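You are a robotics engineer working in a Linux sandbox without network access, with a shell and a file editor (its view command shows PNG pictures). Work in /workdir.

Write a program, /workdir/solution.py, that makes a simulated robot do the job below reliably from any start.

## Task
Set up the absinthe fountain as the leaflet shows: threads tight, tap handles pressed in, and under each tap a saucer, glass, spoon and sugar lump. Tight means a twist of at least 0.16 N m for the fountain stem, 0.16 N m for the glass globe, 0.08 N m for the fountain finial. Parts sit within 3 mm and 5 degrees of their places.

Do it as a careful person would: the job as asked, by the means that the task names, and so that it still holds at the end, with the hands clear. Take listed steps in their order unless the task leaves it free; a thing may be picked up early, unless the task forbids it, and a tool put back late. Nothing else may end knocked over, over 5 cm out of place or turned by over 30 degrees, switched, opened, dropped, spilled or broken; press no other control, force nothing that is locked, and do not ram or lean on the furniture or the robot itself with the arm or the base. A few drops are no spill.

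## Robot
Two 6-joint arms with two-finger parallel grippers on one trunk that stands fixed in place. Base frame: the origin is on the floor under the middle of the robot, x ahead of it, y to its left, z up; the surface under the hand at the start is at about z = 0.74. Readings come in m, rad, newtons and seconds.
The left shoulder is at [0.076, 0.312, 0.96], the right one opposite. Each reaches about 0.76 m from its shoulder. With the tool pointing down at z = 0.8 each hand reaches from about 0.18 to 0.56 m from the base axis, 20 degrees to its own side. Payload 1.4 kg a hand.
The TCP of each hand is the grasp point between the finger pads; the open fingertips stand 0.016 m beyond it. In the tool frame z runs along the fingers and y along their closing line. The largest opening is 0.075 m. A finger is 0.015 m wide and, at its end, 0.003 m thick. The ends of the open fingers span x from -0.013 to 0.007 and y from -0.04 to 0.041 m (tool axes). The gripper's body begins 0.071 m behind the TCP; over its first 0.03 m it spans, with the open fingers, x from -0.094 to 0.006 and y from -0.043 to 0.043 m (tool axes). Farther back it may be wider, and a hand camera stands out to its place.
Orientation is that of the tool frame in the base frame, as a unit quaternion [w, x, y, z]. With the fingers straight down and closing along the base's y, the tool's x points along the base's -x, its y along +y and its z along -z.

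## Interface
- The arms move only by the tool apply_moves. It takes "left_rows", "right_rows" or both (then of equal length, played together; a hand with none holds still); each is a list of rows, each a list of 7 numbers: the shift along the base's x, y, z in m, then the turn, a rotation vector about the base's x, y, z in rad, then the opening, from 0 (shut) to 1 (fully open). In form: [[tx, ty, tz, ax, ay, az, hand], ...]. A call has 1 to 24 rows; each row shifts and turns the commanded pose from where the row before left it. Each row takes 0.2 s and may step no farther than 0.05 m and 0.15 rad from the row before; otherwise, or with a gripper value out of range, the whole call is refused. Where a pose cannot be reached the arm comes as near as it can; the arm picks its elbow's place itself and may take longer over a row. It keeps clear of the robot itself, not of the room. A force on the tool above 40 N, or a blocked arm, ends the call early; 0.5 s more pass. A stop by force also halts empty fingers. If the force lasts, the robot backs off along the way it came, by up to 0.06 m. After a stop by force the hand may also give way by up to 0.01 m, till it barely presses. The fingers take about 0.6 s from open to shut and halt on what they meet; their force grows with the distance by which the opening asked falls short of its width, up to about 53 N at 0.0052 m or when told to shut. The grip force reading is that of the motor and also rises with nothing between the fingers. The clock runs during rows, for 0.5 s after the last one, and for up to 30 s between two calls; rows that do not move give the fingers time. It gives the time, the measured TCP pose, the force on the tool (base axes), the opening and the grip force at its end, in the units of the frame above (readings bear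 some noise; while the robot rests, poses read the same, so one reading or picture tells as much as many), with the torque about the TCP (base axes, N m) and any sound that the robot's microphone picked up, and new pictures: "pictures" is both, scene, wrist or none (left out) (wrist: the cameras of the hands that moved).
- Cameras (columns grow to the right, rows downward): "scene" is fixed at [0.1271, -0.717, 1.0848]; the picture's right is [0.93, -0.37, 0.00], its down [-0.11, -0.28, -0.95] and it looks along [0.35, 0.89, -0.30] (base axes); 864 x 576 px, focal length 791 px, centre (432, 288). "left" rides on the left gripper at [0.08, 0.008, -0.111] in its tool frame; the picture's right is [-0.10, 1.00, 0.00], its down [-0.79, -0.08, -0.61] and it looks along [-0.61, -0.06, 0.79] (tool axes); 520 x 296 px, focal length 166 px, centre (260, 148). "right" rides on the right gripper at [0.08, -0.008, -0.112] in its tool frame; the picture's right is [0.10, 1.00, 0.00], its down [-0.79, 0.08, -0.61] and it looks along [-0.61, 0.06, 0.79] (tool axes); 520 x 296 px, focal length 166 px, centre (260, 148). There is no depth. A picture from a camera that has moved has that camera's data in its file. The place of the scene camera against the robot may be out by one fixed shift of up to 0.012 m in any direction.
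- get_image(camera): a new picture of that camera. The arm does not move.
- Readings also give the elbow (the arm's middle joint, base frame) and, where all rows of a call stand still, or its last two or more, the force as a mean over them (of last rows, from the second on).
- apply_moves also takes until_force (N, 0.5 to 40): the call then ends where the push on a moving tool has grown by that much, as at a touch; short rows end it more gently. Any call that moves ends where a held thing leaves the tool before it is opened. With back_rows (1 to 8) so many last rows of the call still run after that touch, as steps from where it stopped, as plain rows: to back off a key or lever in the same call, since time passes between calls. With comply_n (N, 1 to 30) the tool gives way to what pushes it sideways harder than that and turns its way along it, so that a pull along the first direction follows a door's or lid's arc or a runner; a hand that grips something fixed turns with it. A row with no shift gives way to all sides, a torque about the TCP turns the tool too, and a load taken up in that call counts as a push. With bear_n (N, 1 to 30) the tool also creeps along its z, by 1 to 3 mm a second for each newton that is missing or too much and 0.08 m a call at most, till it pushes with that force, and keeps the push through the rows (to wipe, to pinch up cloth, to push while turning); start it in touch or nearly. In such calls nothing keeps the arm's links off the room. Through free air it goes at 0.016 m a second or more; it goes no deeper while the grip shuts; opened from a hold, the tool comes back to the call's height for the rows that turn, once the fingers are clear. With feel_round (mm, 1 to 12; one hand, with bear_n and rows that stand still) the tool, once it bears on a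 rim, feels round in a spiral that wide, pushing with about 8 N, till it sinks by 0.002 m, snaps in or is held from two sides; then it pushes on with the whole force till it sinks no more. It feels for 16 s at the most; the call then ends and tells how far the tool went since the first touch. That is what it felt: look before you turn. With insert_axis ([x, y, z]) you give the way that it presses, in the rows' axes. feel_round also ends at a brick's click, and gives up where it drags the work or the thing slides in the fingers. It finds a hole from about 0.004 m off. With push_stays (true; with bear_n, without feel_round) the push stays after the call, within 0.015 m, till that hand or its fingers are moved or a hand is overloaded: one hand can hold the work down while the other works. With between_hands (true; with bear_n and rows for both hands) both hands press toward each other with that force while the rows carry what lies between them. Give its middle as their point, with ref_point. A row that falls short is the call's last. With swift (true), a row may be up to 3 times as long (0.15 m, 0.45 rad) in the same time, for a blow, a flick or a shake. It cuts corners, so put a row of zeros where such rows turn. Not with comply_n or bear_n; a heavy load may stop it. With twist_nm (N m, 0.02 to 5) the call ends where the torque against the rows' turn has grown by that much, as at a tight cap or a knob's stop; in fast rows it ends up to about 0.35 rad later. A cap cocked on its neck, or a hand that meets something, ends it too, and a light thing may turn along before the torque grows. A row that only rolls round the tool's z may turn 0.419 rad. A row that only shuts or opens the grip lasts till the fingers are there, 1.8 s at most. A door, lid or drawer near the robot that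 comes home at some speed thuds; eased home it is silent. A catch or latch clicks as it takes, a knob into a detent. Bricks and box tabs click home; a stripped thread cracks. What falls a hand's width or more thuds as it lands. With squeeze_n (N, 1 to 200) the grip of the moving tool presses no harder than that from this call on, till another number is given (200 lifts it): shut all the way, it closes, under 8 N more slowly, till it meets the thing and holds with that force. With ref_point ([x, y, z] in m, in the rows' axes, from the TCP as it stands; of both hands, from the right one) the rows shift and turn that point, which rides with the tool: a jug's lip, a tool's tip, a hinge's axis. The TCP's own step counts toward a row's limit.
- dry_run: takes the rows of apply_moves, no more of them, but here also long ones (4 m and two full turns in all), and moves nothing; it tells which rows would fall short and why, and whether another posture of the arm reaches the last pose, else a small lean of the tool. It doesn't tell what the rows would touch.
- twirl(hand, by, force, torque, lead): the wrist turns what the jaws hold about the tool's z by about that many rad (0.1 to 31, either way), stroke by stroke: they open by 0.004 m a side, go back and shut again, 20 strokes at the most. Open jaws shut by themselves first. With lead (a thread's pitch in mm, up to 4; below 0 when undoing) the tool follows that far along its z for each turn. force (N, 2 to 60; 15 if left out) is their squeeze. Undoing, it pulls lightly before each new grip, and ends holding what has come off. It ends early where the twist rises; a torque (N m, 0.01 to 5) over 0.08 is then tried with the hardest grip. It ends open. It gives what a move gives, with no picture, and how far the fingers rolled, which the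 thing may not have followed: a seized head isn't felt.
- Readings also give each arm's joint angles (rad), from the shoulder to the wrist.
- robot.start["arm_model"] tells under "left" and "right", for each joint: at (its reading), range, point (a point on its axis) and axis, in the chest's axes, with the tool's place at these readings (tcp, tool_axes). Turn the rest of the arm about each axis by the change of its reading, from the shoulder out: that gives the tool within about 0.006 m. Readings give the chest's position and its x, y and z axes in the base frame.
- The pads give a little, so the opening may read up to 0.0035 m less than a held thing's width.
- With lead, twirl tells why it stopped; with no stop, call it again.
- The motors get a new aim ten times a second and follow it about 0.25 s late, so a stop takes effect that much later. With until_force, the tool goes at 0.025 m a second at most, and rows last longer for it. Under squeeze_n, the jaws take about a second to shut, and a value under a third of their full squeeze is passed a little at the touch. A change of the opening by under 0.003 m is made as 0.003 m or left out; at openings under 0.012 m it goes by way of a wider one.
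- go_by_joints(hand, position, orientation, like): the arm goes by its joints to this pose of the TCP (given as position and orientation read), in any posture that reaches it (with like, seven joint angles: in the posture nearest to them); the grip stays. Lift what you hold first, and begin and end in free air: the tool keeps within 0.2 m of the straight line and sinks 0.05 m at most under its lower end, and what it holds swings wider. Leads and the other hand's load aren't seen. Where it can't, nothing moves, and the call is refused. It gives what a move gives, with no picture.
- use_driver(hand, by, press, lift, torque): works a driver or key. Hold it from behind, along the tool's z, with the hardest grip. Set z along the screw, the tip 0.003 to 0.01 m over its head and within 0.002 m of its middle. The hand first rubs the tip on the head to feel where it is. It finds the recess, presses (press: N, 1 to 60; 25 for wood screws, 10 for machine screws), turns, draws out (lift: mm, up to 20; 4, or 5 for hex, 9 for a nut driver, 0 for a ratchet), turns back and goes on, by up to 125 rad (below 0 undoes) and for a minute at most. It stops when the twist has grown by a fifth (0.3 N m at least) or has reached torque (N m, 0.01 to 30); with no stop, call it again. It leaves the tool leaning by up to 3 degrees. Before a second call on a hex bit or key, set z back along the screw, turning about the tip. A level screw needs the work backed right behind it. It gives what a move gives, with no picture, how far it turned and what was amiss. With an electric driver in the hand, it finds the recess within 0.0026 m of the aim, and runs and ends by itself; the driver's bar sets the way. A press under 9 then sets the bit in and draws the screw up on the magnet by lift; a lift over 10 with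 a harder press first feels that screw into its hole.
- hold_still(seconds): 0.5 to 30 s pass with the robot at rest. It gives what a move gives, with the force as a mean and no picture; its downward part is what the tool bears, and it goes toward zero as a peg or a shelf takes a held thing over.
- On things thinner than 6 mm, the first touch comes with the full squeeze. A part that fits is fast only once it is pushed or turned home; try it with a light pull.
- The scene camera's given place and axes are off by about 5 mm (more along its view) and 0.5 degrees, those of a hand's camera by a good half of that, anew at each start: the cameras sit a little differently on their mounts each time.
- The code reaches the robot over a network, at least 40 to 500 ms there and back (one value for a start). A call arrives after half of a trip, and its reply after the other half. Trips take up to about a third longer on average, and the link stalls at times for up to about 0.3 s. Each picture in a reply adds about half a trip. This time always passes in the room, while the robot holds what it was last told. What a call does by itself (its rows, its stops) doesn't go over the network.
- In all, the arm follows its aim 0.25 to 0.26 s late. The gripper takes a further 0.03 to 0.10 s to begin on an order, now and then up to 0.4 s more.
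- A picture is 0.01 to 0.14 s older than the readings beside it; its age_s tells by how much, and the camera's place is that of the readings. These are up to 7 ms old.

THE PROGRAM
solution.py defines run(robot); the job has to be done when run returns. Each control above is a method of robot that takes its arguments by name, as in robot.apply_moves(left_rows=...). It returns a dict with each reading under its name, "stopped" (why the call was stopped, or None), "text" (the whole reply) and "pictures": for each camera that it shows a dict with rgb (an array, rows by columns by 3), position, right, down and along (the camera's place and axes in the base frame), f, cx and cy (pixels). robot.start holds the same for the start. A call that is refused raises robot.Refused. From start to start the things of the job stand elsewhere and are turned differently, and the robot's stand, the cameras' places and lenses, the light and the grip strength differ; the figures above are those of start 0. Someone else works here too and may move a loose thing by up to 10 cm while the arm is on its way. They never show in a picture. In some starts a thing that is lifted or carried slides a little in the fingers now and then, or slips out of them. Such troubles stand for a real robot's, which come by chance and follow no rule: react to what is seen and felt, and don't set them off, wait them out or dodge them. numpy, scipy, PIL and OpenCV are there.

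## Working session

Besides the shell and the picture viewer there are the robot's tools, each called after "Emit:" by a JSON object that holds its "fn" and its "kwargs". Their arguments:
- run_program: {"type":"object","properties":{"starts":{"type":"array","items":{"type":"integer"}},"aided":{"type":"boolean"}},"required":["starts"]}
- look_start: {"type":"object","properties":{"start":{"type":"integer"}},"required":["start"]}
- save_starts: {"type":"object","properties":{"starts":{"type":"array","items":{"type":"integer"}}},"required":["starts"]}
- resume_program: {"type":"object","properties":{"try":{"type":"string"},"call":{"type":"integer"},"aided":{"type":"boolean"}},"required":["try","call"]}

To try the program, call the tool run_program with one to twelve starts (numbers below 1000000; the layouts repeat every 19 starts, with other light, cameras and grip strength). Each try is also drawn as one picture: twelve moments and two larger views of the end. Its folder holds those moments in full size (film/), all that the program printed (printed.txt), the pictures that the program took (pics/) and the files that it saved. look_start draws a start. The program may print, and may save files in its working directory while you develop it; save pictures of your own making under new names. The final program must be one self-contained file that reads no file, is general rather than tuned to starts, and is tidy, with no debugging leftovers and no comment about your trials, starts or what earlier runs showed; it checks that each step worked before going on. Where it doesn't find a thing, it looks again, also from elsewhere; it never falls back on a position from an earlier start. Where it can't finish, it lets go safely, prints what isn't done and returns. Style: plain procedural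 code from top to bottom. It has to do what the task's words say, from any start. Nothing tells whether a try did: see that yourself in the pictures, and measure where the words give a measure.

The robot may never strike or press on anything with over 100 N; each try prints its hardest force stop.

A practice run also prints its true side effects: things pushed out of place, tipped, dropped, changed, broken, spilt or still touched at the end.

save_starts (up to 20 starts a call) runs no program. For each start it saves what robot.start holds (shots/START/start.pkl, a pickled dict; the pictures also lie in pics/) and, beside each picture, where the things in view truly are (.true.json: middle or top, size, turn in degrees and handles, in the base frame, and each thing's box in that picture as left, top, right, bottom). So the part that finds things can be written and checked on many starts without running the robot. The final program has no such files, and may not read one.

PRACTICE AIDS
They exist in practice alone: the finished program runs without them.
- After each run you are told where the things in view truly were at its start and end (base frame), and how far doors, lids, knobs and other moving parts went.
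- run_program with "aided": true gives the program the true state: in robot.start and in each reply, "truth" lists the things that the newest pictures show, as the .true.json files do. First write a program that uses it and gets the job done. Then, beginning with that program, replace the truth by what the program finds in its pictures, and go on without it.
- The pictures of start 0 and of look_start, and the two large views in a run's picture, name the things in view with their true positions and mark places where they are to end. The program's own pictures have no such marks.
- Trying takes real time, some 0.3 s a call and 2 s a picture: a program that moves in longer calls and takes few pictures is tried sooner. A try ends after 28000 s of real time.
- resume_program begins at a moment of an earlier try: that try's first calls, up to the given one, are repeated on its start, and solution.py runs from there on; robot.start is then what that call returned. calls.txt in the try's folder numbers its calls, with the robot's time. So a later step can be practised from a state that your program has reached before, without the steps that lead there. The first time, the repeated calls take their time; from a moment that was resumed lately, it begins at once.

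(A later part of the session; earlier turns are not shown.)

```bash
cd /workdir; ls; ls src t; wc -l src/*
```

```text
pics
runs
shots
solution.py
src
start0
t
src:
ORDER
arm.py
calib.py
find.py
grip.py
head.py
kin.py
parts.py
plan.py
sight.py
solid.py
survey.py

t:
a.png
an1.py
an2.py
an3.py
an4.py
an5.py
b.png
c1.py
c2.py
design.py
dev.py
ex1.py
ex2.py
ex3.py
ex4.py
ex5.py
f0.py
f1.py
f2.py
f3.py
found0.pkl
found1.pkl
found10.pkl
found11.pkl
found12.pkl
found13.pkl
found14.pkl
found15.pkl
found16.pkl
found17.pkl
found18.pkl
found2.pkl
found3.pkl
found4.pkl
found5.pkl
found6.pkl
found7.pkl
found8.pkl
found9.pkl
g1.py
h1.py
h2.py
k0.py
k1.py
m0.png
m1.py
m12.png
m18.png
m2.py
m3.py
m4.py
m5.py
m6.png
m6.py
mk.py
mont.py
o1.txt
o2.txt
poses0.pkl
sfm.py
tr.py
v1.py
v2.py
v3.py
v4.py
v5.py
v6.py
v7.py
v8.py
v9.py
    1 src/ORDER
  112 src/arm.py
  122 src/calib.py
  254 src/find.py
  170 src/grip.py
   14 src/head.py
  102 src/kin.py
   86 src/parts.py
  191 src/plan.py
  179 src/sight.py
  162 src/solid.py
   44 src/survey.py
 1437 total
```

```bash
cd /workdir; cat src/head.py src/kin.py src/solid.py src/parts.py
```

```text
"""Sets up the absinthe fountain with two arms, guided by the hand cameras."""
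from itertools import product
from types import SimpleNamespace as Bag

import cv2
import numpy as np
from scipy import ndimage, sparse
from scipy.spatial import ConvexHull
from scipy.spatial.transform import Rotation

cv2.setNumThreads(1)
rad = np.radians
norm = np.linalg.norm
rng = np.random.default_rng(0)
HANDS = ("left", "right")
SIDE = {"left": 1.0, "right": -1.0}
JOINTS = [0, 1, 3, 4, 5, 6]
Q_LOW = np.array([-2.583, -1.535, 0.035, -1.535, 0.035, -2.059])
Q_HIGH = np.array([3.019, 2.059, 3.054, 1.535, 3.106, 2.059])
SHOULDER_Z = 0.96
UPPER, FORE_X, FORE_Z, WRIST, PALM, CRANK = 0.264, 0.245, 0.06, 0.074, 0.1663, 0.044
EX, EY, EZ = np.eye(3)


def unit(v):
    v = np.asarray(v, float)
    return v / np.maximum(np.linalg.norm(v, axis=-1, keepdims=True), 1e-12)


def rot(v):
    return Rotation.from_rotvec(v).as_matrix()


def rotvec(R):
    return Rotation.from_matrix(R).as_rotvec()


def pose(R=np.eye(3), p=(0, 0, 0)):
    R, p = np.asarray(R, float), np.asarray(p, float)
    T = np.zeros(np.broadcast_shapes(R.shape[:-2], p.shape[:-1]) + (4, 4))
    T[..., :3, :3], T[..., :3, 3], T[..., 3, 3] = R, p, 1
    return T


def inv(T):
    Rt = np.swapaxes(T[..., :3, :3], -1, -2)
    return pose(Rt, -(Rt @ T[..., :3, 3:])[..., 0])


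def carry(T, pts):
    return np.asarray(pts) @ np.swapaxes(T[..., :3, :3], -1, -2) + T[..., None, :3, 3] if np.ndim(pts) > 1 else (T[..., :3, :3] @ pts) + T[..., :3, 3]


def turn_about(point, turn):
    R = rot(turn)
    return pose(R, point - R @ point)


def axis_turn(k, a):
    c, s = np.cos(a), np.sin(a)
    R = np.zeros(np.shape(a) + (3, 3))
    i, j = (k + 1) % 3, (k + 2) % 3
    R[..., k, k], R[..., i, i], R[..., j, j], R[..., i, j], R[..., j, i] = 1, c, c, -s, s
    return R


def links(hand, q):
    """Frames of the turret, upper arm, forearm, wrist, wrist yaw and tool for joint angles q."""
    q, s = np.asarray(q, float), SIDE[hand]
    A = pose(axis_turn(2, -s * q[..., 0]), (0.06, 0.3 * s, SHOULDER_Z))
    B = A @ pose(axis_turn(1, q[..., 1]), (0.02, 0, 0))
    C = B @ pose(axis_turn(1, q[..., 2] - np.pi / 2), (0, 0, UPPER))
    D = C @ pose(axis_turn(1, q[..., 3]), (FORE_X, 0, FORE_Z))
    E = D @ pose(axis_turn(2, s * (q[..., 4] - np.pi / 2)), (WRIST, 0, 0))
    F = E @ pose(axis_turn(0, -s * q[..., 5])) @ pose([[0, 0, 1], [0, 1, 0], [-1, 0, 0]], (PALM, 0, -CRANK))
    return A, B, C, D, E, F


def fk(hand, q):
    return links(hand, q)[5]


def ik(hand, T):
    """Joint angles for tool poses, and by how much (rad) they stay inside the limits."""
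    s = SIDE[hand]
    x, z = T[..., :3, 0], T[..., :3, 2]
    w = T[..., :3, 3] - PALM * z - CRANK * x - (0.06, 0.3 * s, SHOULDER_Z)
    yaw = np.arctan2(w[..., 1], w[..., 0])
    c, n = np.cos(yaw), np.sin(yaw)
    zr, zl = c * z[..., 0] + n * z[..., 1], c * z[..., 1] - n * z[..., 0]
    swing, pitch = np.arcsin(np.clip(zl, -1, 1)), np.arctan2(-z[..., 2], zr)
    pitch = np.where(pitch < -2.0, pitch + 2 * np.pi, pitch)
    r = np.hypot(w[..., 0], w[..., 1]) - 0.02 - WRIST * np.cos(pitch)
    h = w[..., 2] + WRIST * np.sin(pitch)
    fore = np.hypot(FORE_X, FORE_Z)
    bend = (r * r + h * h - UPPER ** 2 - fore ** 2) / (2 * UPPER * fore)
    elbow = np.arccos(np.clip(bend, -1, 1))
    q2 = np.arctan2(r, h) - np.arctan2(fore * np.sin(elbow), UPPER + fore * np.cos(elbow))
    q3 = elbow + np.arctan2(FORE_Z, FORE_X)
    E = axis_turn(2, yaw) @ axis_turn(1, pitch) @ axis_turn(2, swing)
    local = (np.swapaxes(E, -1, -2) @ x[..., None])[..., 0]
    roll = np.arctan2(local[..., 1], -local[..., 2])
    q = np.stack([-s * yaw, q2, q3, pitch - q2 - q3 + np.pi / 2, np.pi / 2 + s * swing, -s * roll], -1)
    room = np.minimum(q - Q_LOW, Q_HIGH - q).min(-1)
    return q, np.minimum(room, np.where(bend < 1, elbow, (1 - bend) * 10))


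def tool_frame(z, y):
    z = unit(z)
    x = unit(np.cross(y, z))
    return np.stack([x, np.cross(z, x), np.broadcast_to(z, x.shape)], -1)


def aim(azimuth, pitch, roll=0.0):
    """Tool orientation pointing along an azimuth, pitched below the level; roll 0 has the camera underneath."""
    return axis_turn(2, azimuth) @ axis_turn(1, np.asarray(pitch) + np.pi / 2) @ axis_turn(2, roll)
STRIDES = np.linspace(0, 1, 20)[1:] ** 1.5


def at(x=0, y=0, z=0, turn=(0, 0, 0)):
    """A pose from mm and a rotation vector in degrees."""
    return pose(rot(rad(turn)), np.array([x, y, z]) / 1000)


def lathe(profile, material, place=np.eye(4), solid=True, inside_from=99):
    """A solid of revolution from its outline, given as (radius, height) in mm, counterclockwise.

    Its links are pairs of surface points with their normals; a contour crosses those that turn away from the eye.
    The stretches of the outline from inside_from on show no contour.
    """
    outline = np.array(profile, float) / 1000
    ends = np.roll(outline, -1, 0)
    low, top, cell = np.array([0, outline[:, 1].min() - 0.006]), outline.max(0), 0.0004
    grid = np.stack(np.meshgrid(*[np.arange(a, b + 0.006, cell) for a, b in zip(low, top)], indexing="ij"), -1)
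    distance, inside = np.full(grid.shape[:2], np.inf), np.zeros(grid.shape[:2], bool)
    spacing = np.clip(top[0] / 9, 0.0012, 0.0035)
    normals = unit(ends - outline)[:, ::-1] * (1, -1)
    rings = []
    for k, (a, b) in enumerate(zip(outline, ends)):
        if a[1] != b[1]:
            inside ^= ((a[1] > grid[..., 1]) != (b[1] > grid[..., 1])) & (
                grid[..., 0] < a[0] + (grid[..., 1] - a[1]) * (b[0] - a[0]) / (b[1] - a[1]))
        if a[0] + b[0] > 0:
            along = np.clip((grid - a) @ (b - a) / ((b - a) @ (b - a)), 0, 1)
            distance = np.minimum(distance, norm(grid - a - along[..., None] * (b - a), axis=-1))
            first, last = [unit(normals[k] + n * (n @ normals[k] > 0.8)) for n in (normals[k - 1], normals[(k + 1) % len(normals)])]
            if k < inside_from:
                rings.append(np.linspace(np.r_[a, first], np.r_[b, last], int(norm(b - a) / spacing) + 2))
    rings = np.concatenate(rings + [rings[0][:1]] * int(outline[:, 0].min() > 0 and inside_from > len(outline)))
    turn = np.linspace(0, 2 * np.pi, int(2 * np.pi * top[0] / spacing) + 7)
    c, s = np.cos(turn)[:, None], np.sin(turn)[:, None]
    r, z, nr, nz = rings.T
    mesh = np.stack([r * c, r * s, z + 0 * c, nr * c, nr * s, nz + 0 * c], -1)
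    links = np.concatenate([np.concatenate([mesh[1:, :-1], mesh[1:, 1:]], -1).reshape(-1, 12),
                            np.concatenate([mesh[:-1], mesh[1:]], -1).reshape(-1, 12)])
    links = links[(norm(links[:, :6] - links[:, 6:], axis=1) > 1e-6) & (norm(links[:, :2], axis=1) > 1e-4)]
    return Bag(planes=None, place=place, material=material, solid=solid, links=links, skin=mesh[1:].reshape(-1, 6),
               table=np.float32(np.where(inside, -distance, distance)), low=low, cell=cell,
               box=np.array([[-top[0], -top[0], outline[:, 1].min()], [top[0], top[0], top[1]]]))


def hull(corners, material, place=np.eye(4), solid=True):
    """A convex solid from its corners in mm."""
    corners = np.array(corners, float) / 1000
    body = ConvexHull(corners)
    spacing = np.clip(np.ptp(corners, axis=0).max() / 60, 0.0015, 0.02)
    links, skin = [], []
    for k, (face, neighbours) in enumerate(zip(body.simplices, body.neighbors)):
        normal = body.equations[k, :3]
        for corner, neighbour in enumerate(neighbours):
            a, b = corners[np.delete(face, corner)]
            if neighbour > k and normal @ body.equations[neighbour, :3] < 0.9999:
                count = int(norm(b - a) / spacing) + 1
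                links += [np.r_[p, normal, p, body.equations[neighbour, :3]] for p in a + np.outer(np.arange(count) + 0.5, b - a) / count]
        count = int(norm(np.cross(*(corners[face[1:]] - corners[face[0]]))) / (3 * spacing) ** 2) + 1
        skin.append(np.c_[rng.dirichlet(np.ones(3), count) @ corners[face], np.tile(normal, (count, 1))])
    links = np.array(links)
    return Bag(planes=np.unique(body.equations.round(6), axis=0), place=place, material=material, solid=solid, links=links,
               skin=np.concatenate(skin + [np.c_[links[:, :3], unit(links[:, 3:6] + links[:, 9:])]]),
               box=np.array([corners.min(0), corners.max(0)]))


def slab(outline, bottom, top, material, place=np.eye(4)):
    return hull([(x, y, z) for x, y in outline for z in (bottom, top)], material, place)


def block(low, high, material, place=np.eye(4)):
    return slab([(x, y) for x in (low[0], high[0]) for y in (low[1], high[1])], low[2], high[2], material, place)


def rod(radius, bottom, top, material, place=np.eye(4), solid=True):
    return lathe([(0, bottom), (radius, bottom), (radius, top), (0, top)], material, place, solid)


def piece_distance(piece, p):
    if piece.planes is not None:
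        outside = np.sqrt(np.maximum(np.maximum(piece.box[0] - p, p - piece.box[1]), 0) ** 2 @ np.ones(3))
        inside = (piece.planes[:, :3] @ p.T + piece.planes[:, 3:]).max(0)
        return np.where(outside > 0, np.maximum(outside, inside), inside)
    r, z = np.sqrt(p[:, 0] ** 2 + p[:, 1] ** 2) / piece.cell, (p[:, 2] - piece.low[1]) / piece.cell
    i, j = np.minimum(r, len(piece.table) - 1), np.clip(z, 0, piece.table.shape[1] - 1)
    near, beyond = piece.table[(i + 0.5).astype(int), (j + 0.5).astype(int)], np.sqrt((r - i) ** 2 + (z - j) ** 2) * piece.cell
    return np.where(beyond > 0, np.sqrt(beyond * (beyond + 0.012) + near ** 2), near)


def pieces_distance(pieces, points):
    return np.min([piece_distance(p, (points - p.place[:3, 3]) @ p.place[:3, :3]) for p in pieces if p.solid] + [np.ones(len(points))], 0)


def thinned(points, spacing):
    """Indices that keep one of the points in each cell of a grid."""
    cells = np.floor(points / spacing).astype(np.int64)
    return np.unique(cells @ 10007 ** np.arange(points.shape[1]), return_index=True)[1]


def shape(*pieces, **traits):
    """Joins pieces; what lies buried in another piece is left out of the links and the skin."""
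    links, skins, materials, paints = [], [], [], []
    for piece in pieces:
        R, rest = piece.place[:3, :3], [p for p in pieces if p is not piece]
        alike = [p for p in rest if p.material == piece.material]
        own = (piece.links.reshape(-1, 3) @ R.T).reshape(-1, 4, 3) + np.outer((1, 0, 1, 0), piece.place[:3, 3])
        lean = 0.0005 * (own[:, 1] - own[:, 3])
        kept = (pieces_distance(rest, own[:, 0]) > -0.0004) & (
            np.minimum(pieces_distance(alike, own[:, 0] + lean), pieces_distance(alike, own[:, 0] - lean)) > -0.0002)
        links.append(own[kept])
        materials += [piece.material] * kept.sum()
        skin = np.c_[carry(piece.place, piece.skin[:, :3]), piece.skin[:, 3:] @ R.T]
        skins.append(skin[(pieces_distance(rest, skin[:, :3] + 0.001 * skin[:, 3:]) > 0) & piece.solid])
        paints += [piece.material] * len(skins[-1])
    links, skin = np.concatenate(links), np.concatenate(skins)
    box = np.array([f(np.r_[links[:, 0], skin[:, :3]], 0) for f in (np.min, np.max)])
    size = norm(box[1] - box[0]) / 2
    few = thinned(skin[:, :3], np.clip(size / 9, 0.003, 0.008))
    crease = (norm(links[:, 0] - links[:, 2], axis=1) < 1e-6) & ((links[:, 1] * links[:, 3]).sum(1) < 0.85)
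    tangents = np.concatenate([links[:, 1::2], -(links[:, ::2] * links[:, 1::2]).sum(2, keepdims=True)], 2)
    return Bag(pieces=pieces, links=np.float32(links), tangents=np.float32(tangents.transpose(1, 2, 0)).copy(), crease=crease, materials=np.array(materials), skin=skin[few, :3],
               normals=skin[few, 3:], paints=np.array(paints)[few], centre=box.mean(0), size=size,
               corners=np.stack(np.meshgrid(*box.T), -1).reshape(-1, 3), **traits)


def opaque(form, place, slack=0.0004):
    """The pieces of a shape that can hide something, each with its place and by how much it counts as thinner."""
    return [(piece, place @ piece.place, slack) for piece in form.pieces if piece.solid and piece.material != GLASS]


def blocked(screens, points, eye):
    """Which of the points some opaque pieces hide from the eye."""
    result = np.zeros(len(points), bool)
    for piece, frame, slack in screens:
        p, way = ((points - frame[:3, 3]) @ frame[:3, :3]).T, ((eye - points) @ frame[:3, :3]).T + 1e-12
        if piece.planes is None:
            a, b = (piece.box[0, :, None] + slack - p) / way, (piece.box[1, :, None] - slack - p) / way
            enter, leave = np.minimum(a, b).max(0, initial=0), np.maximum(a, b).min(0, initial=1)
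        else:
            slope = piece.planes[:, :3] @ way
            cuts = -(piece.planes[:, :3] @ p + piece.planes[:, 3:] + slack) / slope
            enter, leave = np.where(slope < 0, cuts, 0).max(0, initial=0), np.where(slope >= 0, cuts, 1).min(0, initial=1)
        hit = np.nonzero((enter < leave) & ~result)[0]
        if piece.planes is None and len(hit):
            steps = enter[hit, None] + (leave - enter)[hit, None] * STRIDES
            inner = piece_distance(piece, (p[:, hit, None] + steps * way[:, hit, None]).reshape(3, -1).T)
            hit = hit[inner.reshape(steps.shape).min(1) < -slack]
        result[hit] = True
    return result


def contour(form, place, eye):
    """Points on the edges that an eye sees of a shape: their outward normals, materials, and which are on an outline."""
    local = (eye - place[:3, 3]) @ place[:3, :3]
    a, b = np.float32([*local, 1]) @ form.tangents
    outline = (a > 0) != (b > 0)
    found = np.nonzero(outline | form.crease & ((a > 0) | (form.materials == GLASS)))[0]
    (p, n, q, m), a, b, outline = form.links[found].transpose(1, 0, 2), a[found], b[found], outline[found]
    share = np.where(outline, a / np.where(outline, a - b, 1), 0)[:, None]
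    points = p + share * (q - p)
    normals = np.where(outline[:, None], n + share * (m - n), np.cross(np.cross(n, m), local - points))
    return carry(place, points), unit(normals) @ place[:3, :3].T, form.materials[found], outline
GOLD, STEEL, GLASS, WHITE, WOOD, RED, BLUE, BLACK, GREY = range(9)
ALONG_X = (0, 90, 0)
FINGER_CORNERS = [(x, y, z) for z, back, thick in ((16, -9, 3), (-40, -60, 19), (-52, -94, 24), (-68, -94, 24))
                  for x in (6, back) for y in (0, thick)]
FINGERS = {side: shape(hull(np.multiply(FINGER_CORNERS, (1, side, 1)), GREY)) for side in (1, -1)}
HAND_BODY = shape(block((-94, -45, -100), (4, 45, -66), GREY), rod(32, -170, -100, GREY, at(-44)))


def hand_parts(opening):
    return [(form, at(y=500 * side * opening)) for side, form in FINGERS.items()] + [(HAND_BODY, np.eye(4))]


def tap(side):
    turn = at(turn=(0, 0, 90 - 90 * side))
    return [rod(4.9, 15, 79, GOLD, turn @ at(z=9.2, turn=ALONG_X)),
            lathe([(0, 0), (7.4, 0), (9.3, 3), (9.3, 22.4), (5.8, 22.4), (4.8, 21.4), (4.8, 8), (0, 8)], GOLD, turn @ at(86)),
            rod(3, 93, 111, GOLD, turn @ at(z=9.5, turn=ALONG_X)),
            rod(3, -1, 11, GOLD, turn @ at(111, 0, 9.2, (0, 135, 0))),
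            rod(3, -11.8, 3, GOLD, turn @ at(118))]


def edgeless(piece):
    piece.links = piece.links[:0]
    return piece


def part(*pieces, folds=0, mass=0.0, rests=((0, 0, 0),)):
    """A kind of thing, upright as it is assembled.

    Folds counts its like turns about the upright (0: round). Rests are the ways it lies on the table,
    each a tilt and a spin in degrees and the height of its support in mm.
    """
    form = shape(*pieces, folds=folds, mass=mass, rests=[])
    form.weight_at = form.skin.mean(0)
    for tilt, spin, height in rests:
        turned = at(turn=(0, tilt, 0)) @ at(turn=(0, 0, spin))
        low = carry(turned, form.links[:, 0])[:, 2].min()
        form.rests.append(pose(p=np.r_[-carry(turned, form.centre)[:2], height / 1000 - low]) @ turned)
    return form


SHAPES = {
    "leaflet": part(block((0, -210, 0), (2, 210, 304), WHITE, at(z=1, turn=(0, 30, 0))),
                    edgeless(block((2, -210, 0), (192, 210, 1), GREY)),
                    edgeless(hull([(x, y, z) for x, z in ((4, 0), (124, 208), (192, 0)) for y in (-126, 126)], GREY)), folds=1),
    "plinth": part(block((-175, -62.5, 0), (175, 62.5, 20), WHITE),
                   lathe([(0, 20), (3.7, 20), (3.7, 30.5), (2.9, 31.5), (2.9, 33), (0, 33)], GOLD),
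                   *[lathe([(36.2, 17), (37.2, 17), (37.2, 20), (36.2, 20)], STEEL, at(x), solid=False) for x in (-117.5, 117.5)],
                   folds=2),
    "stem": part(lathe([(4.4, 0), (22.9, 0), (22.9, 5), (15.7, 10), (10.9, 18), (8.9, 30), (9.2, 50), (13.4, 70), (15.5, 90),
                        (13.3, 110), (9.9, 135), (8.5, 160), (8.3, 190), (14.4, 200), (14.4, 210), (4.2, 210), (4.2, 237), (3, 240),
                        (0, 240), (0, 14), (4.4, 14)], GOLD), mass=0.3, rests=((0, 0, 0), (92.4, 0, 0))),
    "bar": part(lathe([(5.2, 0), (15.5, 0), (17.8, 3.5), (17.8, 15), (16.3, 18.4), (5.2, 18.4)], GOLD), *tap(1), *tap(-1),
                folds=2, mass=0.15, rests=((0, 0, 19.7),)),
    "bar stand": part(block((-60, -23.5, 0), (60, 23.5, 15.3), WOOD), rod(15.8, 15.3, 31.5, WOOD), folds=2),
    "washer": part(lathe([(5.4, 0), (15.9, 0), (15.9, 3), (5.4, 3)], RED), mass=0.003, rests=((0, 0, 16), (0, 0, 0))),
    "washer stand": part(lathe([(0, 0), (21.8, 0), (21.8, 6), (8.7, 6), (8.7, 16), (4, 16), (4, 23), (0, 23)], WOOD)),
    "globe": part(lathe([(5, 0), (25, 0), (25, 4), (21, 7), (29, 16), (0, 16), (0, 12), (5, 12)], GOLD),
                  lathe([(29, 16), (42, 30), (52.5, 52), (55, 72), (50.5, 98), (40.5, 116), (31, 129), (33, 140), (30, 140),
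                         (28, 128), (47, 98), (52, 70), (39, 31), (28, 20)], GLASS, inside_from=8),
                  mass=0.3, rests=((0, 0, 0), (66, 0, 0))),
    "handle": part(lathe([(0, 0), (3.7, 0), (4.5, 1), (4.5, 13.7), (7.9, 13.7), (7.9, 17), (0, 17)], GOLD),
                   block((-10.8, -2.7, 17), (10.8, 2.7, 35), BLACK), folds=2, mass=0.015, rests=((105, 90, 0), (0, 0, 4.3))),
    "holder": part(block((-51.5, -20, 0), (51.5, 20, 18), WOOD), folds=2),
    "guard": part(lathe([(0, 0), (25, 0), (25, 3), (2.9, 4.5), (2.9, 101), (6.7, 101), (6.7, 112.6), (0, 112.6)], STEEL), mass=0.04),
    "lid": part(lathe([(0, 0), (27.8, 0), (27.8, 7.6), (36.2, 7.6), (36.2, 15.6), (28, 21.5), (14, 26.6), (2.2, 28), (2.2, 36.6),
                       (0, 36.6)], GOLD), mass=0.08),
    "finial": part(lathe([(2.4, 0), (9.1, 0), (9.1, 3.2), (6.6, 7), (10.8, 12.2), (10.8, 22.5), (4.7, 30), (0, 33), (0, 10),
                          (2.4, 10)], GOLD), mass=0.03, rests=((90, 0, 0), (0, 0, 0))),
    "saucer": part(lathe([(0, 0), (34.5, 0), (35.5, 5), (50, 15.6), (48.6, 17.8), (33.5, 7.5), (32.5, 4.3), (0, 4.3)], WHITE),
                   lathe([(50, 15.6), (52.3, 15.6), (52.3, 18.2), (48.6, 18.2)], BLUE), mass=0.09),
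    "glass": part(lathe([(0, 0), (30.5, 0), (30.5, 2), (6.5, 7), (5.8, 25), (14.5, 36), (20.6, 50), (18.8, 61), (26, 78),
                         (30.5, 100), (34, 124.5), (32, 124.5), (24, 78), (17, 50), (0, 38)], GLASS, inside_from=11), mass=0.15),
    "spoon": part(slab([(47.5, 0), (19.7, 21), (-27.4, 21), (-42.7, 4.6), (-42.7, -4.6), (-27.4, -21), (19.7, -21)], 0, 2, STEEL),
                  slab([(-40, 4.6), (-108, 6.6), (-111.3, 3), (-111.3, -3), (-108, -6.6), (-40, -4.6)], 0, 2, STEEL),
                  folds=1, mass=0.025, rests=((0, 0, 12), (0, 0, 0))),
    "rack": part(block((40, -75, 0), (50, 75, 12), WOOD), block((-50, -75, 0), (-40, 75, 12), WOOD),
                 block((-42, -8, 0), (42, 8, 4), WOOD), folds=2),
    "sugar": part(block((-7.8, -7.8, 0), (7.8, 7.8, 16), WHITE), folds=4, mass=0.004, rests=((0, 0, 4), (0, 0, 0))),
    "dish": part(lathe([(0, 0), (34.4, 0), (39, 7.5), (37, 8.2), (32.6, 4), (0, 4)], STEEL)),
}
BALL = part(lathe([(56 * np.sin(a), 56 - 56 * np.cos(a)) for a in np.linspace(0, np.pi, 13)], GLASS), rests=((0, 0, 0), (0, 0, 13)))
TABLE_HALF = np.array([0.25, 0.6])
TABLE = shape(block((-250, -600, -30), (250, 600, 0), GREY))
SURROUNDINGS = shape(block((-250, -1300, -300), (250, 600, 0), GREY), block((252, -1500, -300), (600, 1500, 900), GREY),
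                     block((218, -1500, 70), (260, 1500, 115), GREY), block((-250, -1300, 0), (250, -680, 200), GREY))
```

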